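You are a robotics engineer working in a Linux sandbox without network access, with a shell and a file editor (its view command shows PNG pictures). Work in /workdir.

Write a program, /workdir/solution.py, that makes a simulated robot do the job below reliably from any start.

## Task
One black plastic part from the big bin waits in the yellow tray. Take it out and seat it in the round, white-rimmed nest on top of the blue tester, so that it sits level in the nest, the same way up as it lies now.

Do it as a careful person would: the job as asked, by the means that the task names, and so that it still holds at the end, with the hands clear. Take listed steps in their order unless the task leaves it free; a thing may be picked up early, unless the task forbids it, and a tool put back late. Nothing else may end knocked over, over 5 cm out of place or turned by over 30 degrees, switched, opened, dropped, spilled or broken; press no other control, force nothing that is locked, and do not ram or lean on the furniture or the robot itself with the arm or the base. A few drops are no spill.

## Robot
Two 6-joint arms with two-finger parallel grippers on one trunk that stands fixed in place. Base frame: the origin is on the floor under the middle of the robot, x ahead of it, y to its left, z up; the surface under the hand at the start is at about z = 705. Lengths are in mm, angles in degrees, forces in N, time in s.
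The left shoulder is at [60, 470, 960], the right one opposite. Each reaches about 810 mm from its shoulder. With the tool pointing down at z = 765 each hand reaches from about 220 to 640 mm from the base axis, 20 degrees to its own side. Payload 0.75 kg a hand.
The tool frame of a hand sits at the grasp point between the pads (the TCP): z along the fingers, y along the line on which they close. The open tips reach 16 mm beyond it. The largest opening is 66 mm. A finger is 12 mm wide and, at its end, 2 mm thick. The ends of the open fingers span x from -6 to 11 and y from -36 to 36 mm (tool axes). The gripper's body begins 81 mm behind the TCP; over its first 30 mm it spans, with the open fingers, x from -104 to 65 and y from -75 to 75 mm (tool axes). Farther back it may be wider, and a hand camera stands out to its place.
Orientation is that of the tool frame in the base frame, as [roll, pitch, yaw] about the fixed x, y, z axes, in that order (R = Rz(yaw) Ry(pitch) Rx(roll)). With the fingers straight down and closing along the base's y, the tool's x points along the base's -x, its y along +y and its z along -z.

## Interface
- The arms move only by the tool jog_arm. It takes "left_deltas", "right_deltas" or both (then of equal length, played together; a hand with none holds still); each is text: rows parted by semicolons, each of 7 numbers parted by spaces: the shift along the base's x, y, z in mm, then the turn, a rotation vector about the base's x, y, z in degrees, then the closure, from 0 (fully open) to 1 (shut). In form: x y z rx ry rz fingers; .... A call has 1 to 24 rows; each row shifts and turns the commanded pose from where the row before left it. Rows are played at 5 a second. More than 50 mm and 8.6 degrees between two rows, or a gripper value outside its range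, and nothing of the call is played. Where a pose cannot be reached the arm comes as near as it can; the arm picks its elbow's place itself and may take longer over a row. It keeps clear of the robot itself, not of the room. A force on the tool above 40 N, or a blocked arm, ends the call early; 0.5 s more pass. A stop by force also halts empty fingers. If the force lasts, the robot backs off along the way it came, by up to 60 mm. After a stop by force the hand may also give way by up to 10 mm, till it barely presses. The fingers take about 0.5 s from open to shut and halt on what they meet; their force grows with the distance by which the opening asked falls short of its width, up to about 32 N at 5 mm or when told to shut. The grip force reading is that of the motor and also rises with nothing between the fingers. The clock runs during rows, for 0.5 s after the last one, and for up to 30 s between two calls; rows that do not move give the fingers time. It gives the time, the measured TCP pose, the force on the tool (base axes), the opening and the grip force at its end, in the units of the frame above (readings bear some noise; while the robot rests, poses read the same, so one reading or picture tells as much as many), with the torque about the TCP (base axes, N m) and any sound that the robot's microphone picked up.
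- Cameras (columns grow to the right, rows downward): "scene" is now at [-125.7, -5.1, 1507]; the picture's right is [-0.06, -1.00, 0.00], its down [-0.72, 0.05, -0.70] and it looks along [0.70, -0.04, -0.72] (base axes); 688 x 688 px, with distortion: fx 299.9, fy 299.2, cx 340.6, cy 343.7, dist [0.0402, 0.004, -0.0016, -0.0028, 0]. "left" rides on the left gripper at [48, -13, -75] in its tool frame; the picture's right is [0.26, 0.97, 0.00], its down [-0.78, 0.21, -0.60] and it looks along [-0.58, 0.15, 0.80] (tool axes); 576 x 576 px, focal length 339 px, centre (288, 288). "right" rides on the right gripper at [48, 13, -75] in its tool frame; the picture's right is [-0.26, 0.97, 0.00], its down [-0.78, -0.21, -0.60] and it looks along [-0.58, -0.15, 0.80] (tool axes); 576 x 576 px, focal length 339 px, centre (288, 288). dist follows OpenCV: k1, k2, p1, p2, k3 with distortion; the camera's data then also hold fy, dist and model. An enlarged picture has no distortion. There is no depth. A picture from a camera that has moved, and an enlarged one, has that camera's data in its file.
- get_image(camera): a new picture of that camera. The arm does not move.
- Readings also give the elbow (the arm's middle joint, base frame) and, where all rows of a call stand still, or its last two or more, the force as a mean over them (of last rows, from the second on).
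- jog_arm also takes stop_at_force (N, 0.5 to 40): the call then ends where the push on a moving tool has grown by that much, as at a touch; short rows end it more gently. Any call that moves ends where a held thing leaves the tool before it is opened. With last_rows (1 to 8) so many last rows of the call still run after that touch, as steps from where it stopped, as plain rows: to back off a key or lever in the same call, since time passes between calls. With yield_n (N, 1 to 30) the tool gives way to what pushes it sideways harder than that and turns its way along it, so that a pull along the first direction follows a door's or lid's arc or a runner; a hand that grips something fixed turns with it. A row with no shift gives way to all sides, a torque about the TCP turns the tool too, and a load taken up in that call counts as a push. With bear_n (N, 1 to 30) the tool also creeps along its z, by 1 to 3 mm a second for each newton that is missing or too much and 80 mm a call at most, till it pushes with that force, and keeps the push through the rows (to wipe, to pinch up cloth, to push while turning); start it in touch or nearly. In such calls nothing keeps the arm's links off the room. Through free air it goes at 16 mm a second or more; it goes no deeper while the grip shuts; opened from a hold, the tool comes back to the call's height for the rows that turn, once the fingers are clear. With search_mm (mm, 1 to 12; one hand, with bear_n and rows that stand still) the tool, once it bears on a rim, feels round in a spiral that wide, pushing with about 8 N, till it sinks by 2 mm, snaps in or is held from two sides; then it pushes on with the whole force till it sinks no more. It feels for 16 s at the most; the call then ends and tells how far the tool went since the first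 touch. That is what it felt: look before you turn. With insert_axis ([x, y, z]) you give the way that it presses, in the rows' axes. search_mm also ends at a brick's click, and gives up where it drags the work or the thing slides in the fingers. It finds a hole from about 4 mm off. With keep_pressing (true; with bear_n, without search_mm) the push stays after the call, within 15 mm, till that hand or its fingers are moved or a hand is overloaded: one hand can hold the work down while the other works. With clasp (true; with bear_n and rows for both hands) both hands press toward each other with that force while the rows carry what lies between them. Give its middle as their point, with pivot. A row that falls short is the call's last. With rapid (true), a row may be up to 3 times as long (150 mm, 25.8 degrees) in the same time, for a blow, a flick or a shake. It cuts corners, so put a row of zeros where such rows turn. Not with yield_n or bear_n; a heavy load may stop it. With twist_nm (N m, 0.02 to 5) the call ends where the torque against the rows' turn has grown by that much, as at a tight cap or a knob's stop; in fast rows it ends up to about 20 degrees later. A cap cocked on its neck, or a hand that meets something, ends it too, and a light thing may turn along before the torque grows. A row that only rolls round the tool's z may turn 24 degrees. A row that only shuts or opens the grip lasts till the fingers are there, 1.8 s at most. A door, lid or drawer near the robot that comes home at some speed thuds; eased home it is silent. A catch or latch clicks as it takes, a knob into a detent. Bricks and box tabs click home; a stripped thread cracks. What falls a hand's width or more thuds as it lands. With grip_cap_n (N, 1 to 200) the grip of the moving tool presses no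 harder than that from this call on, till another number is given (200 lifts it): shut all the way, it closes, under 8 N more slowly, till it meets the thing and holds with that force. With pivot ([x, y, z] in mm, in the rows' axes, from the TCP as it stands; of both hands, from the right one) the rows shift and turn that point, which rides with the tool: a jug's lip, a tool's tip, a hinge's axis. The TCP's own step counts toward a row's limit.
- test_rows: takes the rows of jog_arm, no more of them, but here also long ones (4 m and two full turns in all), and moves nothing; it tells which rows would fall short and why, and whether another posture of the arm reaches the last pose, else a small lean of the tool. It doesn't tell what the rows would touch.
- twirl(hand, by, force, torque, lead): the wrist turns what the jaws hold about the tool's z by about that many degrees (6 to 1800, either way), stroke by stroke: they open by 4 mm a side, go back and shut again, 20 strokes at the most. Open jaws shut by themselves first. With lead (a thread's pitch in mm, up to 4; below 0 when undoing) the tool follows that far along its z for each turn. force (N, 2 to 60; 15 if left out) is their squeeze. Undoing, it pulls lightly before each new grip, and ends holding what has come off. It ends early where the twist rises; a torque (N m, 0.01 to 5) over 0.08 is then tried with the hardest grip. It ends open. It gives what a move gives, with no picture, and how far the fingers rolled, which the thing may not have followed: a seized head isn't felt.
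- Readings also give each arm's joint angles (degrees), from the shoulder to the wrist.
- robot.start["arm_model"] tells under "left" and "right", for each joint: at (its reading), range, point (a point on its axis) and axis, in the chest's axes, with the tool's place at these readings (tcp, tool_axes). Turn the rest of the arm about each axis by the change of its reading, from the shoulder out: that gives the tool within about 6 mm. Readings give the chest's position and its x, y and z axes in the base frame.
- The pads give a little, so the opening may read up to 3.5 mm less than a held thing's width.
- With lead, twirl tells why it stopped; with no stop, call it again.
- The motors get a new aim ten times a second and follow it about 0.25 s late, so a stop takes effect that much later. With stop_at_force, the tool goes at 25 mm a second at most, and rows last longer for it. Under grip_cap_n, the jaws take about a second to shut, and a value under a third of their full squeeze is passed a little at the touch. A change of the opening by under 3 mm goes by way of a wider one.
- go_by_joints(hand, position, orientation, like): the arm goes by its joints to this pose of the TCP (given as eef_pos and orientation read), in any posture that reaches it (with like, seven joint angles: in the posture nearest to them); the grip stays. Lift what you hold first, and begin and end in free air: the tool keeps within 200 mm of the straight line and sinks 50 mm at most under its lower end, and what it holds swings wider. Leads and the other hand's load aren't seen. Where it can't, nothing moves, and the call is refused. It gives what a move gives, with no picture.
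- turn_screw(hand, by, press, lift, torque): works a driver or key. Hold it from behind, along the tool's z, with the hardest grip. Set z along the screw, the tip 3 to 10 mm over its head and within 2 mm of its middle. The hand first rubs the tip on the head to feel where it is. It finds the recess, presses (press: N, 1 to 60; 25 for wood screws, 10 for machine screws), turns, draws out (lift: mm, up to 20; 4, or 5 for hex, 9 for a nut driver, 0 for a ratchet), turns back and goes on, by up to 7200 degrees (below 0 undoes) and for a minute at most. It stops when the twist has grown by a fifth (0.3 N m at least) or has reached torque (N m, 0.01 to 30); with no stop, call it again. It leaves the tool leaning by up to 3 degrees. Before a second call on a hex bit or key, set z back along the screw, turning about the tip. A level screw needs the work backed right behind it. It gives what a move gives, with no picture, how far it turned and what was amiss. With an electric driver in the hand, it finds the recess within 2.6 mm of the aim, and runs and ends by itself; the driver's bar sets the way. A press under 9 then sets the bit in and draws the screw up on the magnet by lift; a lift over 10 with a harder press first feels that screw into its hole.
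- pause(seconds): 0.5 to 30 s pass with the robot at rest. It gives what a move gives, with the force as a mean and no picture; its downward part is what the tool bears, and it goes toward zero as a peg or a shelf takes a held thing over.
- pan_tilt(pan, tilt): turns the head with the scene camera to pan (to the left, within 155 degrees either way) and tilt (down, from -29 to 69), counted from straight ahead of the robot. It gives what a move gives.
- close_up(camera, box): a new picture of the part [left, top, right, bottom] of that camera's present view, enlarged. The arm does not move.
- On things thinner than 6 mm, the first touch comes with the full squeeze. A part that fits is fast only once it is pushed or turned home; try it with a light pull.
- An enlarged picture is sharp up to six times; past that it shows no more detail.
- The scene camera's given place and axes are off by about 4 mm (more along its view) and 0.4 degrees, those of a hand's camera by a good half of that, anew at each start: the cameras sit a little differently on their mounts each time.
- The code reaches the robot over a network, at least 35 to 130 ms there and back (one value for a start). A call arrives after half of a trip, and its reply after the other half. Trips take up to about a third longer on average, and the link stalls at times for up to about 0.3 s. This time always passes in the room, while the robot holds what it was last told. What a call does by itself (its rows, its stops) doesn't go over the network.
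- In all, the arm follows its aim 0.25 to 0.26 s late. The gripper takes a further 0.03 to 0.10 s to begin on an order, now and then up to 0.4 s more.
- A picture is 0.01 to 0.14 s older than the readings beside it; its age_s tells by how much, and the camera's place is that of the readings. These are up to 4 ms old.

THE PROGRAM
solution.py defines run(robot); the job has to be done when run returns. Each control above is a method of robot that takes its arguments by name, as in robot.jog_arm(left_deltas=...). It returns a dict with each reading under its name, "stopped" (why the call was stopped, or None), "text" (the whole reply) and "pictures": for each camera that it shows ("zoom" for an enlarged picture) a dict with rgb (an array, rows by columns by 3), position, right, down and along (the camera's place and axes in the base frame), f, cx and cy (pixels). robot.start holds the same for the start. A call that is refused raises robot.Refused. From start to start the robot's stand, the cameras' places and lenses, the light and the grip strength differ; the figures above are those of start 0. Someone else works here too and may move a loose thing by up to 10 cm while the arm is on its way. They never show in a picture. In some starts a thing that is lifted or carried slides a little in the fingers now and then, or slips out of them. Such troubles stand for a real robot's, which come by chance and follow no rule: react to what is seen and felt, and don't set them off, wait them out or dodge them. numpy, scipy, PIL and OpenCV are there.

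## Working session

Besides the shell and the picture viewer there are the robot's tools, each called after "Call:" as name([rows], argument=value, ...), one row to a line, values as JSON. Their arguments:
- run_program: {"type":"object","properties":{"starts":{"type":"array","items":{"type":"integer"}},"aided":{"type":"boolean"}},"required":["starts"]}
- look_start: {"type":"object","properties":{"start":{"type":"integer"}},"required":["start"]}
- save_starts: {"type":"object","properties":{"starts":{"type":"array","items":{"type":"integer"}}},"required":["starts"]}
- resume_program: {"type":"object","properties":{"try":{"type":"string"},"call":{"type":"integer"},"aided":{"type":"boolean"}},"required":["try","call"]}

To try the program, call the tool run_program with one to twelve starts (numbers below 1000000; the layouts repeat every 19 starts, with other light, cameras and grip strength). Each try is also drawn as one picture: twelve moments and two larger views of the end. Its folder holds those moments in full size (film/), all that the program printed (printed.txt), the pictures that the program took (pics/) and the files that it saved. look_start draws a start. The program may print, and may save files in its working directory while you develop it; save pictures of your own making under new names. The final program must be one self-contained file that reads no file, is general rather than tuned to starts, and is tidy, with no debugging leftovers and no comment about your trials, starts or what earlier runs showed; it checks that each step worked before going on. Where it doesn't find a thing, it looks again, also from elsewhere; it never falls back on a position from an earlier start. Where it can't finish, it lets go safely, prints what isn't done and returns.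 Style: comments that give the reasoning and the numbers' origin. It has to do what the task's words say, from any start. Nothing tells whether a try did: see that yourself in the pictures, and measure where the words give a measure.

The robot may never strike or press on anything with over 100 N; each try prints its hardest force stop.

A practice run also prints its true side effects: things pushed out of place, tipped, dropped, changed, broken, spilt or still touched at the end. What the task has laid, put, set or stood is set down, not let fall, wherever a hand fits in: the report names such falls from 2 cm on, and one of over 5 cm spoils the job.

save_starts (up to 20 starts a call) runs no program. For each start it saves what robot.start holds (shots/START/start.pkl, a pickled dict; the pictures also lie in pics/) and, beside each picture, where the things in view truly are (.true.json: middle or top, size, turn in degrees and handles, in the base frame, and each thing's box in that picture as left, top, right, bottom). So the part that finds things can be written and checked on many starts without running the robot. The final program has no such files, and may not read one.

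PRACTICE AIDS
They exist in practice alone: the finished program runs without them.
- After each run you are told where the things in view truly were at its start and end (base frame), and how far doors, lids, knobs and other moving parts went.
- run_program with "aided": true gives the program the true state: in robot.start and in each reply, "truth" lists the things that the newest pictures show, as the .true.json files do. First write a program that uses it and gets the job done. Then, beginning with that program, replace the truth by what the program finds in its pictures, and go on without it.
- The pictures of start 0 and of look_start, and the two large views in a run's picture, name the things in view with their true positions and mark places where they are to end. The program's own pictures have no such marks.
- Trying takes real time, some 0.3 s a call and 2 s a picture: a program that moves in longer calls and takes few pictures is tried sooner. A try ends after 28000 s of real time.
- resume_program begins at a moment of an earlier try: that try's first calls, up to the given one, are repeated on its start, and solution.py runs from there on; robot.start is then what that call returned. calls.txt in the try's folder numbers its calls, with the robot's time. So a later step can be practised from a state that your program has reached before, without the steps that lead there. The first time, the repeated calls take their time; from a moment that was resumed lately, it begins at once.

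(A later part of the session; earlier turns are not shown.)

```bash
cd /workdir && ls && wc -l src/*.py && cat build.sh && sed -n 1,330p src/main.py
```

```text
build.sh
dev.py
fitfinger.py
fitpart.py
fitshape.py
geo.py
joints.py
lib0.py
mont.py
mounts.py
old
pics
runs
shots
show.py
solution.py
src
start0
stats.py
t1.py
t10.py
t2.py
t3.py
t4.py
t5.py
t6.py
t7.py
t8.py
t9.py
   26 src/exp2.py
   73 src/harness.py
  905 src/main.py
 1004 total
#!/bin/bash
cd /workdir
if [ "$1" = final ]; then cp src/main.py solution.py
else cat src/main.py src/harness.py $1 > solution.py; fi
python3 -c "import solution" && rm -f dev.txt; wc -l solution.py
"""Take the black part out of the yellow tray and seat it level in the tester's nest.

The scene camera places things to a centimetre or so, and the arm's readings are no better.
The last millimetres are therefore steered by the hand camera: it sees fingers, part and nest
in one picture, so only their places relative to each other count and the arm's errors drop out.
Lengths are in mm, angles in degrees.
"""
import cv2
import numpy as np
from scipy.ndimage import gaussian_filter1d
from scipy.spatial.transform import Rotation


class Trouble(Exception):
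    """A step did not work; the job is taken up again from a fresh look."""


# ---------------------------------------------------------------- geometry

UP = np.array([0.0, 0.0, 1.0])


class Pose:
    """A frame: its origin, and its axes as the columns of a matrix."""

    def __init__(self, at, axes=None):
        self.at = np.array(at, float)
        self.axes = np.eye(3) if axes is None else np.array(axes, float)

    def __matmul__(self, other):
        return Pose(self.place(other.at), self.axes @ other.axes)

    def place(self, points):
        return np.asarray(points, float) @ self.axes.T + self.at

    def inverse(self):
        return Pose(-self.axes.T @ self.at, self.axes.T)

    def moved(self, shift):
        return Pose(self.at + shift, self.axes)


def unit(v):
    return v / np.linalg.norm(v)


def level_length(v):
    return np.hypot(v[0], v[1])


def bearing(v):
    return np.degrees(np.arctan2(v[1], v[0]))


def tilt(pose):
    return np.degrees(np.arccos(np.clip(pose.axes[2, 2], -1, 1)))


def turn(vector):
    return cv2.Rodrigues(np.radians(np.asarray(vector, float)))[0]


def rotvec(matrix):
    return Rotation.from_matrix(matrix).as_rotvec(degrees=True)


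def squared_up(rows):
    """The rotation matrix nearest to three rounded axes."""
    return Rotation.from_matrix(np.transpose(rows)).as_matrix()


def difference(goal, pose):
    """The shift and turn from pose to goal, in the form of a row for jog_arm."""
    return np.r_[goal.at - pose.at, rotvec(goal.axes @ pose.axes.T)]


def circle(radius, z, count=48):
    a = np.arange(count) * 2 * np.pi / count
    return np.c_[radius * np.cos(a), radius * np.sin(a), np.full(count, float(z))]


def lathe(*profile):
    """The corners of a convex round solid, from (radius, z) pairs."""
    return np.vstack([circle(radius, z) for radius, z in profile])


def block(*sections):
    """The corners of a convex solid, from (x values, y values, z) sections."""
    return np.array([[x, y, z] for xs, ys, z in sections for x in xs for y in ys], float)


# ---------------------------------------------------------------- the things' sizes
# What the task does not give is measured on the things' outlines in the hand camera's picture.

BENCH_Z = 705.0  # given
TRAY_HALF, TRAY_HEIGHT = 80.0, 35.0

# The part is a cap: a neck below, a wide flange, a narrow rib on top. Origin: middle of its foot.
NECK = lathe((19.6, 0), (22.4, 2.4), (22.4, 22.7))
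FLANGE = lathe((29.4, 23.7), (30.8, 25.4), (30.8, 30))
RIB_SWEEP = lathe((27.7, 30), (22, 40))  # all that the rib can hide, however it is turned
FLANGE_MIDDLE = np.array([0.0, 0.0, 27.5])

# The nest is a white ring round a red floor. Origin: middle of the floor, where the foot belongs.
# Its throat leaves the neck 3.6 mm a side, and the two chamfers guide it in from 8 mm off.
NEST_Z = BENCH_Z + 43
NEST_DEPTH = 13.8
RING = lathe((33.1, NEST_DEPTH), (34.1, 12.8), (34.1, -1.5))
RING_TOP = lathe((33.1, NEST_DEPTH), (34.1, 12.8))
RING_MOUTH, RING_THROAT, NEST_FLOOR = circle(27.9, NEST_DEPTH), circle(26, 11.9), circle(26, 0)

# One finger in tool axes, y counted from its pad. Its tip is 16 mm beyond the TCP, as given.
FULL_GAP = 66.0
FINGERTIP = block(((-1.8, 8.1), (0.1, 2.0), 16))
FINGER = np.vstack([FINGERTIP, block(((-16.5, 16.9), (4.2,), -24), ((-13.0, 15.9), (20.5,), -24))])
FINGER_ROOT = block(((-16, 28), (0, 27), -42), ((-16, 28), (0, 30), -62))


def both_fingers(solid, gap):
    return [(solid + [0, gap / 2, 0]) * [1, side, 1] for side in (-1, 1)]


# ---------------------------------------------------------------- pictures and outlines

class View:
    """A picture without distortion, its camera's pose, and the shapes that cover parts of it."""

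    def __init__(self, picture, pose=None):
        rgb = picture["rgb"]
        self.f = picture["f"]
        self.centre = np.array([picture["cx"], picture["cy"]]) - 0.5  # OpenCV counts from a pixel's middle
        if picture.get("dist") is not None:
            lens, plain = (np.array([[self.f, 0, self.centre[0]], [0, fy, self.centre[1]], [0, 0, 1]])
                           for fy in (picture["fy"], self.f))
            rgb = cv2.undistort(rgb, lens, np.asarray(picture["dist"], float), None, plain)
        self.size = rgb.shape[0]
        self.pose = pose or Pose(picture["position"], squared_up([picture[k] for k in ("right", "down", "along")]))
        self.rgb = rgb.astype(np.float32)
        r, g, b = cv2.split(self.rgb)
        total = cv2.GaussianBlur(r + g + b, (0, 0), 3) + 30  # the 30 keeps grain in the dark from counting as colour
        self.maps = {"light": self.rgb.max(2), "blue": (b - r) / total, "red": (r - g) / total}
        self.covered = []

    def project(self, points):
        p = (np.atleast_2d(points) - self.pose.at) @ self.pose.axes
        return self.f * p[:, :2] / np.maximum(p[:, 2:], 1.0) + self.centre

    def scale(self, point):
        """Pixels to the mm at that point's distance."""
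        return self.f / max((point - self.pose.at) @ self.pose.axes[:, 2], 1.0)

    def shows(self, pixels, margin=3.0):
        seen = ((pixels > margin) & (pixels < self.size - 1 - margin)).all(1)
        for shape in self.covered:
            seen &= shape.distance(pixels) > margin
        return seen


def sample(image, pixels):
    flat = pixels.reshape(len(pixels), -1, 2).astype(np.float32)
    values = cv2.remap(image, flat, None, cv2.INTER_LINEAR, borderMode=cv2.BORDER_REPLICATE)
    return values.reshape(pixels.shape[:-1] + image.shape[2:])


class Shape:
    """The outline of a convex solid in a view."""

    def __init__(self, view, pose, solid):
        pixels = view.project(pose.place(solid))
        order = cv2.convexHull(pixels.astype(np.float32), returnPoints=False)[:, 0]
        self.corners, self.pixels = solid[order], pixels[order]
        sides = np.roll(self.pixels, -1, 0) - self.pixels
        self.lengths = np.linalg.norm(sides, axis=1) + 1e-9
        self.normals = sides[:, ::-1] * [1, -1] / self.lengths[:, None]

    def distance(self, pixels):
        """How far outside the pixels lie; below zero within."""
        return (pixels @ self.normals.T - (self.pixels * self.normals).sum(1)).max(1)

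    def rim(self, count):
        """Points of the solid spread evenly round the outline, and its outward normals there."""
        ends = np.cumsum(self.lengths)
        along = (np.arange(count) + 0.5) * ends[-1] / count
        side = np.searchsorted(ends, along)
        rest = ((ends[side] - along) / self.lengths[side])[:, None]
        points = rest * self.corners[side] + (1 - rest) * np.roll(self.corners, -1, 0)[side]
        return points, self.normals[side]


def outline(view, pose, solid, other, count):
    """That stretch of a solid's rim which does not fall on another solid of the same colour."""
    points, normals = Shape(view, pose, solid).rim(count)
    free = Shape(view, pose, other).distance(view.project(pose.place(points))) > 0.5
    return points[free], normals[free]


# A model lists the edges that a thing shows at a pose as (map, points, normals):
# at each point the map steps up along the normal.

def part_edges(view, pose):
    return [("light", *outline(view, pose, FLANGE, NECK, 80)), ("light", *outline(view, pose, NECK, FLANGE, 50))]


def flange_edges(view, pose):
    """The part without its neck, which vanishes in the nest and against shadows."""
    return [("light", *outline(view, pose, FLANGE, NECK, 100))]


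def nest_edges(view, pose):
    """The blue top round the ring, both edges of the white rim, and the red floor seen through it."""
    top, top_normals = Shape(view, pose, RING_TOP).rim(40)
    edges = [("blue", *Shape(view, pose, RING).rim(60)), ("light", top, -top_normals),
             ("light", *Shape(view, pose, RING_MOUTH).rim(40))]
    floor, throat = Shape(view, pose, NEST_FLOOR), Shape(view, pose, RING_THROAT)
    for shape, other in ((floor, throat), (throat, floor)):
        points, normals = shape.rim(50)
        inside = other.distance(view.project(pose.place(points))) < 0
        edges.append(("red", points[inside], -normals[inside]))
    return edges


def finger_edges(view, pose):
    """The last 30 mm of the open fingers, where their outline is plain."""
    edges = []
    for finger in both_fingers(FINGER, FULL_GAP):
        points, normals = Shape(view, pose, finger).rim(120)
        near_tip = points[:, 2] > -14
        edges.append(("light", points[near_tip], normals[near_tip]))
    return edges


def snap(view, kind, pixels, normals, reach, blur):
    """How far along each normal a map steps up (pixels), and how clear that step is (0 to 1)."""
    pitch = blur / 2
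    count = int(np.ceil(reach / pitch)) + 4
    steps = np.arange(-count, count + 1) * pitch
    beside = normals[:, None, None, ::-1] * [1, -1] * np.arange(-2, 3)[:, None] * blur  # five lines, against grain
    profile = sample(view.maps[kind], pixels[:, None, None] + steps[:, None, None] * normals[:, None, None] + beside)
    profile = profile.mean(2)
    slope = gaussian_filter1d(profile, 2, axis=1, order=1, mode="nearest") * 5  # scaled so that a unit step gives 1
    # Steps count in proportion to the brightness there, so that the light does not matter.
    level = gaussian_filter1d(profile, 6, axis=1, mode="nearest") + 15 if kind == "light" else 0.25
    clear = slope / level * ((slope >= np.roll(slope, 1, 1)) & (slope >= np.roll(slope, -1, 1)))
    best = 1 + np.argmax((clear * np.exp(-0.5 * (steps / (0.6 * reach)) ** 2))[:, 1:-1], 1)  # near steps go first
    rows = np.arange(len(pixels))
    before, top, after = (slope[rows, best + i] for i in (-1, 0, 1))
    fine = np.clip(0.5 * (before - after) / np.minimum(before - 2 * top + after, -1e-9), -1, 1)  # a parabola's top
    return steps[best] + fine * pitch, np.clip(clear[rows, best] / 0.2, 0, 1)  # a step by a fifth is fully clear


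def fit(view, model, start, prior, loose_at, loose_turn, reaches=(4, 3, 2, 1.5, 1.2)):
    """Move a model from start until its edges lie on the picture's, seeking them ever nearer (mm).

    What the picture leaves open stays at the prior, which may be off by loose_at and loose_turn.
    Gives the pose and its agreement: the share of the model's edge that has a clear step on it.
    """
    pose, scale = start, view.scale(start.at)
    loose = np.r_[np.ones(3) * loose_at, np.ones(3) * loose_turn]
    for reach in reaches:
        found = []
        for kind, points, normals in model(view, pose):
            pixels = view.project(pose.place(points))
            seen = view.shows(pixels)
            if seen.any():
                pixels, normals = pixels[seen], normals[seen]
                offset, clear = snap(view, kind, pixels, normals, max(2.0, reach * scale), max(0.9, 0.3 * scale))
                found.append((points[seen], pixels + offset[:, None] * normals, normals, clear))
        if not found:
            return pose, 0.0
        points, edges, normals, clear = (np.concatenate(column) for column in zip(*found))
        spread = max(0.5, 0.25 * reach * scale)
        for _ in range(4):  # Gauss-Newton, with weights that let glints and the rib drop out
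            placed = pose.place(points)
            pixels = view.project(placed)
            miss = ((edges - pixels) * normals).sum(1)
            depth = (placed - view.pose.at) @ view.pose.axes[:, 2]
            slant = ((pixels - view.centre) * normals).sum(1)
            push = np.c_[view.f * normals, -slant] @ view.pose.axes.T / depth[:, None]
            twist = np.radians(np.cross(placed - pose.at, push))
            jacobian = np.c_[push @ prior.axes, twist @ prior.axes]
            weight = clear / (1 + (miss / spread) ** 2) ** 2 / (3 * spread) ** 2
            drift = np.r_[(pose.at - prior.at) @ prior.axes, rotvec(prior.axes.T @ pose.axes)]
            step = np.linalg.solve(jacobian.T @ (weight[:, None] * jacobian) + np.diag(loose ** -2),
                                   jacobian.T @ (weight * miss) - drift / loose ** 2)
            pose = Pose(pose.at + prior.axes @ step[:3], turn(prior.axes @ step[3:]) @ pose.axes)
    # A scrap of outline, under 40 points, fits too easily to count in full.
    return pose, np.sum(clear * (np.abs(miss) < max(1.0, 0.6 * scale))) / max(len(points), 40)


def edge_directions(view, kind, shrink):
    """Unit vectors up the steps of a shrunk map; they fade where it is flat or covered."""
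    image = cv2.resize(view.maps[kind], None, fx=shrink, fy=shrink, interpolation=cv2.INTER_AREA)
    image = cv2.GaussianBlur(np.log(image + 15) if kind == "light" else image * 4, (0, 0), 1.0)
    field = np.array(np.gradient(image)[::-1])
    field /= np.sqrt((field ** 2).sum(0) + 0.04 ** 2)  # steps under 4 % a cell are grain and shading
    cells = np.indices(image.shape)[::-1].reshape(2, -1).T
    return field * view.shows((cells + 0.5) / shrink - 0.5).reshape(image.shape)


def search(view, model, guess, reach, depths):
    """Starting poses for a fit: at each depth from the guess, the best shift across the view."""
    scale = view.scale(guess.at)
    shrink = min(1.0, 0.8 / scale)  # cells of about a millimetre, well within a fit's reach
    span = int(np.ceil(reach * scale * shrink))
    width = 2 * span + 1
    fields = {kind: np.pad(edge_directions(view, kind, shrink), ((0, 0), (width, width), (width, width)))
              for kind in {edges[0] for edges in model(view, guess)}}
    for depth in depths:
        pose = guess.moved(unit(guess.at - view.pose.at) * depth)
        votes = np.zeros((width, width), np.float32)
        for kind, points, normals in model(view, pose):
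            cells = np.round((view.project(pose.place(points)) + 0.5) * shrink - 0.5).astype(int) + span + 1
            for (u, v), normal in zip(cells, normals):
                if 0 <= min(u, v) and max(u, v) + width <= fields[kind].shape[1]:
                    across, down = fields[kind][:, v:v + width, u:u + width]
                    votes += np.maximum(normal[0] * across + normal[1] * down, 0) ** 4
        v, u = np.unravel_index(np.argmax(votes), votes.shape)
        yield pose.moved(view.pose.axes[:, :2] @ [u - span, v - span] / (shrink * view.scale(pose.at)))


def locate(view, models, guess, reach, loose_turn=4):
    """The best fit of any of the models within reach of the guess, and its agreement.

    Glossy black plastic shows false edges just inside its outline, so several sizes are tried.
    The default turn allows for the 2 to 6 degrees by which the hand's readings are off.
    """
    starts = [guess, *search(view, models[0], guess, reach, reach * np.linspace(-0.6, 0.6, 5))]
    return max((fit(view, model, start, guess, reach, loose_turn) for start in starts for model in models),
               key=lambda result: result[1])
```

```bash
cd /workdir && sed -n 330,640p src/main.py
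```

```text
def see_part(view, guess, reach):
    part, agreement = locate(view, [part_edges, flange_edges], guess, reach)
    if agreement < 0.55:  # rib, glints and fingers may take a third of a true outline
        raise Trouble("the part is not where it was last seen")
    return part


def see_nest(view, guess, reach, part=None):
    if part:
        view.covered += [Shape(view, part, solid) for solid in (NECK, FLANGE, RIB_SWEEP)]
    nest, agreement = locate(view, [nest_edges], guess, reach)
    if agreement < (0.35 if part else 0.6):  # the part's shadow blots out more than the part itself hides
        raise Trouble("the nest is not where it was last seen")
    return nest


# ---------------------------------------------------------------- rough finding, on a plan of the bench

MAP_PITCH = 2.0
MAP_X, MAP_Y = np.meshgrid(np.arange(100, 760, MAP_PITCH), np.arange(-600, 600, MAP_PITCH), indexing="ij")


def plan_view(view, z):
    """The level z as from above, and where it is seen. The grey bench serves to take out colour casts."""
    pixels = view.project(np.c_[MAP_X.ravel(), MAP_Y.ravel(), np.full(MAP_X.size, z)])
    seen = view.shows(pixels).reshape(MAP_X.shape)
    rgb = sample(view.rgb, pixels.reshape(MAP_X.shape + (2,))) + 4
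    light = rgb.max(2)
    bench = seen & (light >= np.median(light[seen]))
    return rgb / np.median((rgb / rgb.mean(2, keepdims=True))[bench], axis=0), seen


def band_mean(image, inner, outer):
    """For each cell, the mean over the ring between two radii round it."""
    steps = np.arange(-(outer // MAP_PITCH), outer // MAP_PITCH + 1) * MAP_PITCH
    radius = np.hypot(*np.meshgrid(steps, steps))
    kernel = ((radius >= inner) & (radius <= outer)).astype(np.float32)
    return cv2.filter2D(image.astype(np.float32), -1, kernel / kernel.sum())


def peaks(score, least, z):
    """The five best places, 50 mm apart or more. The bar is low, since a fit has the last word."""
    found = []
    while len(found) < 5 and score.max() > least:
        cell = np.unravel_index(np.argmax(score), score.shape)
        found.append(np.array([MAP_X[cell], MAP_Y[cell], z]))
        score = np.where(np.hypot(MAP_X - MAP_X[cell], MAP_Y - MAP_Y[cell]) < 50, -np.inf, score)
    return found


def nest_candidates(view):
    """Red spots with blue all round them, just outside the ring's radius."""
    rgb, seen = plan_view(view, NEST_Z)
    r, g, b = cv2.split(rgb / rgb.sum(2, keepdims=True))
    return peaks(np.minimum(band_mean(r - g, 0, 16), 2 * band_mean(b - r, 44, 52)) * seen, 0.04, NEST_Z)


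def part_candidates(view, nest):
    """Spots of the flange's size that are darker than most of what lies round them.

    The bin behind the tester and the sample tray, 650 mm along the bench, hold more such parts.
    """
    z = BENCH_Z + FLANGE_MIDDLE[2]
    rgb, seen = plan_view(view, z)
    light = np.log(rgb.max(2))
    smooth = band_mean(light, 0, 7)
    around = [np.roll(smooth, np.round(offset[:2] / MAP_PITCH).astype(int), (0, 1)) for offset in circle(44, 0, 12)]
    ours = (MAP_X < nest.at[0] + 70) & (np.hypot(MAP_X - nest.at[0], MAP_Y - nest.at[1]) < 480)
    return peaks((np.percentile(around, 30, axis=0) - band_mean(light, 0, 20)) * (seen & ours), 0.15, z)


def find_tray(view):
    """The pose of the largest yellow patch, if it is of the tray's size."""
    rgb, seen = plan_view(view, BENCH_Z + TRAY_HEIGHT)
    r, g, b = cv2.split(rgb)
    yellow = (seen & (g > 1.7 * b) & (r > 1.05 * g) & (r < 1.7 * g)).astype(np.uint8)
    blobs, _ = cv2.findContours(cv2.morphologyEx(yellow, cv2.MORPH_OPEN, np.ones((3, 3))),
                                cv2.RETR_EXTERNAL, cv2.CHAIN_APPROX_NONE)
    if not blobs:
        return None
    columns, rows = max(blobs, key=cv2.contourArea)[:, 0].T
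    points = np.c_[MAP_X[rows, columns], MAP_Y[rows, columns]].astype(np.float32)
    centre, size, angle = cv2.minAreaRect(points)
    if min(size) < TRAY_HALF or max(size) > 3 * TRAY_HALF:
        return None
    # The near walls smear in the plan or hide behind the robot, so measure from the far rims.
    axes = turn([0, 0, angle])
    away = np.where((centre - view.pose.at[:2]) @ axes[:2, :2] < 0, -1, 1)
    middle = ((points @ axes[:2, :2] * away).max(0) - TRAY_HALF) * away
    return Pose([*(axes[:2, :2] @ middle), BENCH_Z], axes)


# ---------------------------------------------------------------- the arm

REAL_JOINTS = [0, 1, 3, 4, 5, 6]  # the model's third joint has no range
ROLLS = [3, 5]  # of those, the forearm's and the hand's

# The soft joints stop short of their aim. Both tables come from joint readings set against the aim:
# friction holds each joint back by PLAY, and the arm's weight by SAG for each mm that it is stretched.
PLAY = np.array([0.15, 1.15, 0.25, 0.1, 0.1, 0.1])
SAG = np.array([0, -1.7, -1.1, 0, 0, 0]) / 300

# From the arm model: the wrist is 200 mm behind the TCP; upper arm and forearm are about equally long.
WRIST_BEHIND = 200.0
ARM_LENGTH = 606.0


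def tool_axes(heading, lean):
    """Fingers down, then leant out along the heading; the camera is on the low side."""
    return turn([0, 0, heading]) @ turn([0, -lean, 0]) @ np.diag([-1.0, 1.0, -1.0])


def backed(tool, distance):
    return tool.moved(-tool.axes[:, 2] * distance)


def between(start, goal, step):
    """Poses along the straight way to the goal, at most step mm and 4 degrees apart."""
    change = difference(goal, start)
    count = int(np.ceil(max(np.linalg.norm(change[:3]) / step, np.linalg.norm(change[3:]) / 4)))
    return [Pose(start.at + change[:3] * share, turn(change[3:] * share) @ start.axes)
            for share in np.linspace(0, 1, count + 1)[1:]]


class Arm:
    """One arm with its gripper and camera. Poses are in the frame of this arm's readings."""

    def __init__(self, robot, hand):
        self.robot, self.hand = robot, hand
        model = robot.start["arm_model"][hand]
        self.zero, self.points, self.axes = (np.array(model[k], float)[REAL_JOINTS] for k in ("at", "point", "axis"))
        self.model_tool = Pose(model["tcp"], squared_up(model["tool_axes"]))
        self.chest = Pose(robot.start["chest position"], squared_up(robot.start["chest axes"]))
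        self.shoulder = self.chest.place(self.points[1])
        self.side = np.sign(self.shoulder[1])
        self.closure = 0.0
        self.mount, self.mount_agreement = None, -1.0
        self.read(robot.start)
        self.forget_aim()

    def read(self, reply):
        axes = Rotation.from_euler("xyz", reply[self.hand + "_orientation"], degrees=True).as_matrix()
        self.tool = Pose(reply[self.hand + "_eef_pos"], axes)
        self.angles = np.array(reply[self.hand + "_joint angles"])[REAL_JOINTS]
        self.gap = reply[self.hand + "_finger_gap"]

    def forget_aim(self):
        """At the start and after a stop, the commanded pose is the measured one."""
        self.aim, self.lead = self.angles.copy(), np.zeros(6)

    def forward(self, angles):
        """The tool's pose at these joint angles, and how it changes with each of them."""
        frame, axes, points = self.chest, [], []
        for axis, point, angle in zip(self.axes, self.points, angles - self.zero):
            axes.append(frame.axes @ axis)
            points.append(frame.place(point))
            spin = turn(axis * angle)
            frame = frame @ Pose(point - spin @ point, spin)
        tool = frame @ self.model_tool
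        return tool, np.vstack([np.radians(np.cross(axes, tool.at - points)).T, np.transpose(axes)])

    def solve(self, goal, angles):
        """The joint angles for a pose close to that of the given ones, by damped Newton steps."""
        for _ in range(3):
            tool, jacobian = self.forward(angles)
            angles = angles + np.linalg.solve(jacobian.T @ jacobian + 1e-3 * np.eye(6),
                                              jacobian.T @ difference(goal, tool))
        return angles

    def heading_to(self, thing):
        return bearing(thing.at - self.shoulder)

    def ease(self, tool):
        """How many degrees of bend elbow and wrist have to spare at this pose; below zero it won't do.

        With under 30 in the elbow, the joints' friction reads as a force near the 40 N stop. With under
        10 in the wrist, the readings' error may straighten it, and then the forearm has to spin round.
        """
        wrist = backed(tool, WRIST_BEHIND).at - self.shoulder
        elbow = 2 * np.degrees(np.arccos(min(np.linalg.norm(wrist) / ARM_LENGTH, 1)))
        forearm_lean = 90 - elbow / 2 + bearing([level_length(wrist), wrist[2]])
        tool_lean = bearing([-tool.axes[2, 2], tool.axes[:2, 2] @ unit(wrist[:2])])
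        return min(elbow - 30, forearm_lean - tool_lean - 10)

    def stretch(self, tool):
        return level_length(backed(tool, 150).at - self.shoulder)  # the hand's weight acts about there

    def rows_along(self, path):
        """Rows that take the measured tool along the path: the aim leads by the play and the sag."""
        rows, pose, angles = [], self.tool, self.solve(self.tool, self.angles)
        for goal in path:
            change = self.solve(goal, angles) - angles
            lead = np.clip(self.lead + PLAY * change / 0.15, -PLAY, PLAY)  # eased in, so that noise does not flip it
            aim = self.aim + change + lead - self.lead + SAG * (self.stretch(goal) - self.stretch(pose))
            rows.append(difference(self.forward(aim)[0], self.forward(self.aim)[0]))
            pose, angles, self.aim, self.lead = goal, angles + change, aim, lead
        return rows

    def play(self, rows):
        for first in range(0, len(rows), 24):
            text = "; ".join(" ".join(f"{value:.3f}" for value in (*row, self.closure))
                             for row in rows[first:first + 24])
            reply = self.robot.jog_arm(**{self.hand + "_deltas": text})
            self.read(reply)
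            if reply["stopped"]:
                self.forget_aim()
                raise Trouble(reply["stopped"])
        self.aim[ROLLS] = self.angles[ROLLS]  # the robot may share out the roll between them otherwise

    def move(self, *goals, step=15):
        """Go through the goals. A turning shoulder adds up to 30 mm of lead, and a row may have 50."""
        path = [self.tool]
        for goal in goals:
            path += between(path[-1], goal, step)
        self.play(self.rows_along(path[1:]) + [np.zeros(6)])
        if np.linalg.norm(goals[-1].at - self.tool.at) > 25:  # twice what soft joints account for
            raise Trouble(f"the {self.hand} hand falls short of its goal")

    def touch_down(self):
        """Sink until the tool stays behind for two steps, which the soft arm turns into about 6 N.

        The force reading is no use for this: the joints' friction swamps it.
        """
        behind = 0.0
        for _ in range(35):
            goal = self.tool.moved(-4 * UP)
            self.move(goal)
            behind = behind / 2 + self.tool.at[2] - goal.at[2]
            if behind > 4.2:
                return

    def grip(self, closure):
        self.closure = closure
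        self.play([np.zeros(6)] * 4)  # the fingers need 0.5 s, and up to 0.5 s to begin

    def holds(self):
        return self.closure == 1 and self.gap > 2

    def calibrate(self, view):
        """Find the camera's place on the hand, which is some mm off, from the fingers in its picture."""
        for start in search(view, finger_edges, self.tool, 9, range(-8, 9, 2)):
            tool, agreement = fit(view, finger_edges, start, self.tool, 3, 0.3, (3, 2, 1, 0.7))
            if agreement > self.mount_agreement:
                self.mount, self.mount_agreement = tool.inverse() @ view.pose, agreement

    def look(self):
        picture = self.robot.get_image(camera=self.hand)["pictures"][self.hand]
        if self.closure == 0 and self.mount_agreement < 0.98:  # dark things behind the fingers blur their outline
            self.calibrate(View(picture))
        view = View(picture, self.tool @ self.mount)
        view.covered = [Shape(view, self.tool, finger)
                        for solid in (FINGER, FINGER_ROOT) for finger in both_fingers(solid, self.gap)]
        return view


# ---------------------------------------------------------------- the job

# The part is gripped across its flange, on the fingers' midline and 17.5 mm above their tips. There
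# the flange beds into the pads, and the neck still hangs low enough to stand in the nest's ring.
GRIP_POINT = np.array([3.0, 0.0, -1.5])
GRIP_GAPS = (53, 61)  # the flange's 61.6 mm less the pads' give; the neck would read under 45

# Leaning brings the wrist nearer to the shoulder. The gripper's body begins 81 mm behind the TCP:
# under 18 degrees its long side nears the post behind the nest, past 40 its short side the tray's rim.
LEANS = range(18, 41, 2)

# A post and hoses rise behind the nest, so the hands cross the bench in a lane 100 mm in front of it,
# with the part's foot above the tallest thing there, a bracket of 75 mm.
LANE = 100.0
TRAVEL_Z = BENCH_Z + 88 + FLANGE_MIDDLE[2]
HOVER = 45.0  # the foot's height over the nest's floor at that level

ATTEMPTS = 8


def gripping(part, axes):
    return Pose(part.place(FLANGE_MIDDLE) - axes @ GRIP_POINT, axes)


def grasp(part, heading, lean):
    return gripping(part, part.axes @ tool_axes(heading, lean))


def grip_error(part_in_tool):
    return part_in_tool.place(FLANGE_MIDDLE) - GRIP_POINT


class Job:
    def __init__(self, robot):
        self.robot = robot
        self.arms = [Arm(robot, "left"), Arm(robot, "right")]
        self.nest = self.tray = None
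        self.lane = np.inf
        self.held = None  # the part's pose in the tool frame
        self.picked_at = None  # the tool's pose as it gripped

    # Getting about

    def travel(self, arm, goal):
        start, end = arm.tool.at, goal.at
        height = max(start[2], end[2], TRAVEL_Z)
        arm.move(Pose([*start[:2], max(start[2], TRAVEL_Z)], arm.tool.axes),
                 Pose([min(start[0], self.lane), start[1], height], arm.tool.axes),
                 Pose([min(end[0], self.lane), end[1], height], goal.axes), goal)

    def park(self, arm):
        """Rest in front of the shoulder, out of the scene camera's way."""
        rest = Pose(arm.shoulder + [230, -arm.side * 110, 20], tool_axes(-arm.side * 25, 0))
        if np.linalg.norm(rest.at - arm.tool.at) > 30:
```

```bash
cd /workdir && sed -n 640,905p src/main.py; cat src/harness.py; cat src/exp2.py; cat stats.py
```

```text
        if np.linalg.norm(rest.at - arm.tool.at) > 30:
            self.travel(arm, rest)

    def clear_hands(self):
        """Put back what is held, then open and park both hands."""
        for arm in self.arms:
            if arm.holds():
                self.put_down(arm, self.picked_at)
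            elif arm.closure:
                arm.grip(0)
        for arm in self.arms:
            self.park(arm)

    # Finding

    def scene(self):
        return View(self.robot.get_image(camera="scene")["pictures"]["scene"])

    def views(self):
        """Pictures of the bench from one place after another, for as long as more are asked for."""
        yield self.scene()
        self.robot.pan_tilt(pan=0, tilt=55)  # straight at the bench
        yield self.scene()
        for arm in self.arms:
            # The hands also see the strip that the robot's own plate hides from the head.
            for reach, heading, lean in ((330, 35, 0), (400, 60, 0), (490, 68, 10)):
                axes = tool_axes(-arm.side * heading, lean)
                self.travel(arm, Pose(arm.shoulder + turn([0, 0, -arm.side * heading]) @ [reach, 0, -30], axes))
                yield arm.look()
            self.park(arm)

    def enlarged(self, view, point):
        """A sharper view round a point of the scene picture; a hand's picture is sharp as it is."""
        if view.covered:
            return view
        half = 45  # pixels: some 140 mm of bench to each side
        u, v = np.clip(view.project(point)[0], half, view.size - half).astype(int).tolist()
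        reply = self.robot.close_up(camera="scene", box=[u - half, v - half, u + half, v + half])
        return View(reply["pictures"]["zoom"])

    def find_nest(self, view):
        for at in nest_candidates(view):
            nest, agreement = locate(self.enlarged(view, at), [nest_edges], Pose(at), 25, 1)
            if agreement > 0.65:
                return nest
        return None

    def find_part(self, view):
        """The part standing upright, on the bench, in the tray or at the height of the tester's top."""
        for at in part_candidates(view, self.nest):
            close, ray = self.enlarged(view, at), at - view.pose.at
            guesses = [Pose(at + ray / ray[2] * (z - BENCH_Z) - FLANGE_MIDDLE) for z in (BENCH_Z, NEST_Z)]
            part, agreement = max((locate(close, [part_edges, flange_edges], guess, 25, 1) for guess in guesses),
                                  key=lambda result: result[1])
            if agreement > 0.7:  # shadows and dark corners match half of the outline at best
                return part
        return None

    def survey(self):
        """Find nest, tray and part. The tester stays put, so a nest already found is kept."""
        for view in self.views():
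            self.nest = self.nest or self.find_nest(view)
            self.tray = find_tray(view) or self.tray
            if self.nest and self.tray:
                self.lane = self.nest.at[0] - LANE
                part = self.find_part(view)
                if part:
                    return part
        raise Trouble("no upright part is in sight" if self.nest and self.tray else "nest or tray is not in sight")

    # Planning

    def seating_arm(self):
        return min(self.arms, key=lambda arm: np.linalg.norm(arm.shoulder - self.nest.at))

    def spare_spot(self):
        """A place that both arms reach: the bare bench before the tester, or the tray if it stands there."""
        spot = Pose([self.nest.at[0] - 135, self.nest.at[1] - 20, BENCH_Z])
        return self.tray if level_length(self.tray.at - spot.at) < 2 * TRAY_HALF else spot

    def room(self, tool):
        """How far the open fingers stay from the tray's walls, taken where they pass its rim."""
        in_tray = self.tray.inverse() @ tool
        fingers = in_tray.place(block(((-11, 14), (-46, 46), -8)))
        side = np.sign(TRAY_HALF - np.abs(in_tray.at[:2]).max())
        return (side * (TRAY_HALF - np.abs(fingers[:, :2]).max(1))).min()

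    def grips(self, arm, part, target, liked_swing):
        """Each heading and lean that the arm can grip with, after its merit.

        The part stays level, so one lean has to serve at the target too. Room counts most, up to
        15 mm; then an easy posture, a heading at the liked swing from straight out, and little lean.
        """
        for lean in LEANS:
            at_target = arm.ease(grasp(target, arm.heading_to(target), lean))
            for swing in range(-90, 91, 10):
                heading = arm.heading_to(part) + swing
                tool = grasp(part, heading, lean)
                ease = min(arm.ease(tool), at_target, 10)
                if ease > 0:
                    yield min(self.room(tool), 15) + ease / 2 - abs(swing - liked_swing) / 20 - lean / 10, heading, lean

    def plan(self, part, liked_swing):
        """The arm, heading and lean to grip with. The other arm helps only where that is far better."""
        options = []
        for arm in self.arms:
            target, bonus = (self.nest, 10) if arm is self.seating_arm() else (self.spare_spot(), 0)
            options += [(merit + bonus, arm, *grip) for merit, *grip in self.grips(arm, part, target, liked_swing)]
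        if not options:
            raise Trouble("the part is out of reach")
        return max(options, key=lambda option: option[0])[1:]

    # Picking up

    def reach_for(self, arm, part, heading, lean):
        """Bring the open fingers round the flange, looking after each stage. Gives the part's pose."""
        self.travel(arm, backed(grasp(part, heading, lean), 90))
        seen = see_part(arm.look(), part, 40)
        if level_length(seen.at - part.at) > 35:  # more than both cameras' errors: the plan is stale
            raise Trouble("the part has been moved")
        arm.move(backed(grasp(seen, heading, lean), 50), step=10)
        part = see_part(arm.look(), seen, 12)
        # From here the hand keeps its turn, since each joint that reverses costs accuracy. The fingers
        # have 2.2 mm a side round the flange, and pass its top 21 mm before the end: line up by 28.
        axes = grasp(part, heading, lean).axes
        for back in (40, 30, 28, 28, 28, 28):
            arm.move(backed(gripping(part, axes), back), step=5)
            part = see_part(arm.look(), part, 8)
            sideways = abs(grip_error(arm.tool.inverse() @ part)[1])
            if back < 40 and sideways < 1:
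                break
        if sideways > 2:
            raise Trouble("the fingers do not line up with the flange")
        arm.move(backed(gripping(part, axes), 12), step=5)
        part = see_part(arm.look(), part, 8)
        for _ in range(3):
            arm.move(gripping(part, axes), step=5)
            if np.linalg.norm(grip_error(arm.tool.inverse() @ part)) < 2:
                break
        return part

    def see_held(self, arm):
        """Measure anew how the part sits in the fingers; it may have slid. Gives the view."""
        if not arm.holds():
            raise Trouble("the fingers are empty")
        view = arm.look()
        self.held = arm.tool.inverse() @ see_part(view, arm.tool @ self.held, 6)
        return view

    def check_grip(self, arm):
        self.see_held(arm)
        # 6 mm off the midline, the flange's widest point is near the pad's edge.
        if not GRIP_GAPS[0] < arm.gap < GRIP_GAPS[1] or np.abs(grip_error(self.held)).max() > 6:
            raise Trouble("the flange does not sit well in the fingers")

    def pick(self, arm, part, heading, lean):
        part = self.reach_for(arm, part, heading, lean)
        self.held, self.picked_at = arm.tool.inverse() @ part, arm.tool
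        arm.grip(1)
        try:
            self.check_grip(arm)
        except Trouble:
            arm.grip(0)  # the part still stands on its own
            raise
        arm.move(arm.tool.moved((TRAVEL_Z - arm.tool.at[2]) * UP), step=12)
        self.check_grip(arm)

    # Setting down

    def over(self, arm, target, height):
        """The tool pose that holds the part level above a target, with the hand heading straight out."""
        tool_in_part = self.held.inverse()
        spin = arm.heading_to(target) - bearing(-tool_in_part.axes[:, 0])
        return target @ Pose(height * UP, turn([0, 0, spin])) @ tool_in_part

    def let_go(self, arm):
        arm.grip(0)
        arm.move(backed(arm.tool, 45), step=8)

    def put_down(self, arm, tool):
        self.travel(arm, tool.moved(20 * UP))  # more than the readings can be off
        arm.touch_down()
        self.let_go(arm)

    def miss(self, arm, height):
        """How far the held part's foot is seen from a point on the nest's axis."""
        view = self.see_held(arm)
        part = arm.tool @ self.held
        self.nest = see_nest(view, self.nest, 8, part)
        return self.nest.inverse().place(part.at) - height * UP

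    def lower_to(self, arm, height, tries=1):
        for _ in range(tries):
            arm.move(self.over(arm, self.nest, height), step=6)
            miss = np.linalg.norm(self.miss(arm, height))
            if miss > 7:  # a free move ends within 4 mm; pushing on would lean on the ring
                raise Trouble("the part does not go down into the nest")
            if miss < 2.2:
                break

    def seat(self, arm):
        self.travel(arm, self.over(arm, self.nest, HOVER))
        self.miss(arm, HOVER)
        self.lower_to(arm, 31)
        self.lower_to(arm, NEST_DEPTH + 7, tries=3)
        self.lower_to(arm, NEST_DEPTH - 1)
        # The fingertips meet the ring when the foot is a few mm from the floor; let go just before.
        tips = self.held.inverse().place(FINGERTIP)[:, 2].min()
        self.lower_to(arm, np.clip(NEST_DEPTH - tips + 1, 0, NEST_DEPTH - 4), tries=2)
        self.let_go(arm)

    def is_seated(self, arm):
        """Caught on the ring, the part would stand 14 mm too high or lean by about 20 degrees."""
        view = arm.look()
        part = see_part(view, self.nest, 20)
        in_nest = see_nest(view, self.nest, 20, part).inverse() @ part
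        return level_length(in_nest.at) < 6.5 and abs(in_nest.at[2]) < 5 and tilt(in_nest) < 6

    # The whole

    def attempt(self, liked_swing):
        """Work on from the state that is seen. Tells whether the part is seated now."""
        part = self.survey()
        arm, heading, lean = self.plan(part, liked_swing)
        if arm is not self.seating_arm():
            self.pick(arm, part, heading, lean)
            self.put_down(arm, self.over(arm, self.spare_spot(), 0))
            return False
        # Look at the nest first, while no part hides it, and from the posture that will seat the part.
        self.travel(arm, grasp(self.nest.moved(HOVER * UP), arm.heading_to(self.nest), lean))
        if level_length(part.at - self.nest.at) > 35:
            guess, self.nest = self.nest, None  # to be sought anew if it is not there
            self.nest = see_nest(arm.look(), guess, 35)
        elif self.is_seated(arm):
            return True
        self.pick(arm, part, heading, lean)
        self.seat(arm)
        return self.is_seated(arm)

    def give_up(self):
        for _ in range(3):
            try:
                self.clear_hands()
                return
            except Trouble as trouble:
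                print("The hands are not clear yet:", trouble)

    def do(self):
        why = "the part is not in the nest yet"
        for count in range(ATTEMPTS):
            try:
                self.clear_hands()
                # A new heading gives other glints and another posture than those that led to trouble.
                if self.attempt(liked_swing=(0, 20, -20)[count % 3]):
                    self.clear_hands()
                    print("Done: the part sits level in the nest.")
                    return
            except (Trouble, self.robot.Refused) as trouble:
                why = trouble
                print("Trouble:", why)
        self.give_up()
        print("Not done: the part is not seen seated in the nest. Last trouble:", why)


def run(robot):
    Job(robot).do()


# ---- development harness ----
import pickle, traceback
np.set_printoptions(precision=1, suppress=True, linewidth=200)
_out = open("dev.txt", "w")
def dev(*a): print(*a, file=_out, flush=True)
class Log:
    def __init__(s, robot):
        s.r = robot; s.start = robot.start; s.n = 0; s.log = []; s.T = {}; s.Refused = robot.Refused; s.upd(robot.start, 'start', {})
    def upd(s, r, name, kw):
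        s.log.append((s.n, name, kw, {k: v for k, v in r.items() if k not in ('pictures', 'text')}))
        for t in r.get('truth', []):
            k = t['name']
            if k == 'black plastic part':
                if t['centre'][1] < -450 or t['centre'][0] > 620: continue
                k = 'part'
            o = s.T.get(k)
            if k in ('part', 'yellow tray') and (o is None or np.abs(np.array(o['centre']) - t['centre']).max() > 0.5 or o['yaw'] != t['yaw'] or o['tilt'] != t['tilt']):
                dev('      TRUTH', s.n, k, t['centre'], t['yaw'], t['tilt'])
            s.T[k] = t
        if r.get('stopped'): dev('      STOP', s.n, r['stopped'][:110])
    def __getattr__(s, name):
        def f(**kw):
            s.n += 1; r = getattr(s.r, name)(**kw); s.upd(r, name, kw); return r
        return f
_L = [None]
_locate = locate
def locate(view, models, guess, *a, **k):
    r = _locate(view, models, guess, *a, **k)
    _L[0].fits.append((_L[0].n, models[0].__name__, view.pose.at, view.pose.axes, r[0].at, r[0].axes, r[1], 0))
    dev('  fit' if a[1:] != (1,) else '  FIND', _L[0].n, models[0].__name__, r[0].at, 'up', np.degrees(r[0].axes[:, 2]), 'moved', r[0].at - guess.at, 'agree %.2f' % r[1])
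    return r
_move = Arm.move
def move(s, *goals, **k):
    try: _move(s, *goals, **k)
    finally: dev('move', _L[0].n, s.hand, s.tool.at, 'err', difference(s.tool, goals[-1]), 'gap', s.gap, 'J', s.angles)
Arm.move = move
_cal = Arm.calibrate
def calibrate(s, view):
    _cal(s, view); dev('  CAL', s.hand, '%.2f' % s.mount_agreement, s.mount.at)
Arm.calibrate = calibrate
_held = Job.see_held
def see_held(s, arm):
    r = _held(s, arm); dev('  HELD', _L[0].n, grip_error(s.held), np.degrees(s.held.axes[:2, 2]), 'gap', arm.gap); return r
Job.see_held = see_held
_plan = Job.plan
def plan(s, part, *a):
    r = _plan(s, part, *a); dev('PLAN', part.at, 'tray', s.tray.at, r[0].hand, 'heading %.0f swing %.0f' % (r[1], r[1] - r[0].heading_to(part)), 'lean', r[2], 'room %.0f' % s.room(grasp(part, *r[1:]))); return r
Job.plan = plan
_nest = see_nest
def see_nest(view, guess, reach, part=None):
    r = _nest(view, guess, reach, part)
    if part: q = r.inverse() @ part; dev('  INNEST', _L[0].n, q.at, 'tilt %.1f' % tilt(q))
    return r
_grip = Arm.grip
def grip(s, c):
    try: return _grip(s, c)
    finally: dev('grip', _L[0].n, c, '->', s.gap)
Arm.grip = grip
_run = run
_print = print
def run(robot):
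    robot = _L[0] = Log(robot); robot.fits = []
    global print
    def print(*a, **k):
        if 'file' not in k: _print('PRINT', *a, file=_out, flush=True)
        _print(*a, **k)
    try: _run(robot)
    except Exception:
        dev(traceback.format_exc()); raise
    finally:
        pickle.dump(robot.log, open('log.pkl', 'wb')); pickle.dump(robot.fits, open('fits.pkl', 'wb'))

def _carry(job, arm, spot):
    part = job.survey()
    o = []
    for l in LEANS:
        at = lambda p: max((min(job.room(grasp(p, arm.heading_to(p) + s, l)), 15) - abs(s) / 20 + min(arm.ease(grasp(p, arm.heading_to(p) + s, l)), 10) * 2, arm.heading_to(p) + s) for s in range(-90, 91, 10))
        a, b = at(part), at(spot); o.append((a[0] + b[0] - l / 10, a[1], b[1], l))
    _, h0, heading, lean = max(o)
    job.pick(arm, part, h0, lean)
    off = (job.picked_at @ job.held).at - part.at
    job.put_down(arm, grasp(spot.moved(off * [1, 1, 0]), heading, lean))
    job.clear_hands()
_do = Job.do
def do(job):
    job.clear_hands(); part = job.survey(); home = Pose([*part.at[:2], 709]); L, R = job.arms
    y = round(_L[0].T['part']['centre'][1]); x = round(_L[0].T['part']['centre'][0])
    spots = {(340, -140): [(34, -34), (0, -135), (-36, 0)], (390, -90): [(-34, -34), (36, 0), (0, -135)], (290, -40): [(-34, 34), (34, 34), (20, -135)], (340, -90): [(0, 36), (34, -34), (-20, 130)]}[x, y]
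    for k, s in enumerate(spots):
        dev('SCENARIO setup', s)
        if k: _carry(job, L, job.spare_spot())
        _carry(job, R, home.moved([*s, 0]))
        dev('SCENARIO go', s, _L[0].T['part']['centre'], _L[0].T['yellow tray']['centre'])
        job.nest = job.tray = None
        _do(job)
        dev('SCENARIO end', _L[0].T['part']['centre'], _L[0].T['part']['tilt'], _L[0].T['yellow tray']['centre'], _L[0].T['yellow tray']['yaw'])
Job.do = do
import sys,glob,re,pickle,numpy as np
for d in sorted(sum([glob.glob('runs/'+p) for p in sys.argv[1:]],[]),key=lambda s:(s[:8],int(s.split('start')[1]))):
    L=open(d+'/dev.txt').read().splitlines()
    num=lambda s:[float(x) for x in re.findall(r'-?\d+\.?\d*',s)]
    ag=lambda k:[float(l.split('agree')[1].split()[0]) for l in L if k in l and 'fit' in l]
    held=np.array([num(l)[1:] for l in L if 'HELD' in l]) if any('HELD' in l for l in L) else np.zeros((1,6))
    inn=[num(l)[1:] for l in L if 'INNEST' in l]
    cal=[l.split()[2] for l in L if 'CAL' in l]
    tp=[num(l.split('part')[1]) for l in L if 'TRUTH' in l and ' part ' in l]
    log=pickle.load(open(d+'/log.pkl','rb'))
    print(d[5:],'n',len(log)-1,'cal',cal[-1:],'find',[l.split()[-1] for l in L if 'FIND' in l],'lean',[l.split()[-3] for l in L if 'PLAN' in l],'minP %.2f minN %.2f'%(min(ag('part_e') or [0]),min(ag('nest_e') or [0])),'held0',held[0,:3],'slide',np.ptp(held[:,:3],axis=0).round(1),'gap',held[:,5].min(),held[:,5].max(),'rel',inn[-2][2] if len(inn)>1 else None,'end',inn[-1] if inn else None,'T',tp[-1][2::2] if tp else None,[l[:70] for l in L if ('PRINT' in l and 'Done' not in l) or 'STOP' in l or 'Error' in l] or '', 'TRAY' if sum('yellow tray' in l for l in L)>1 else '')
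```

```bash
cd /workdir && ./build.sh src/exp2.py
```

```text
1004 solution.py
```

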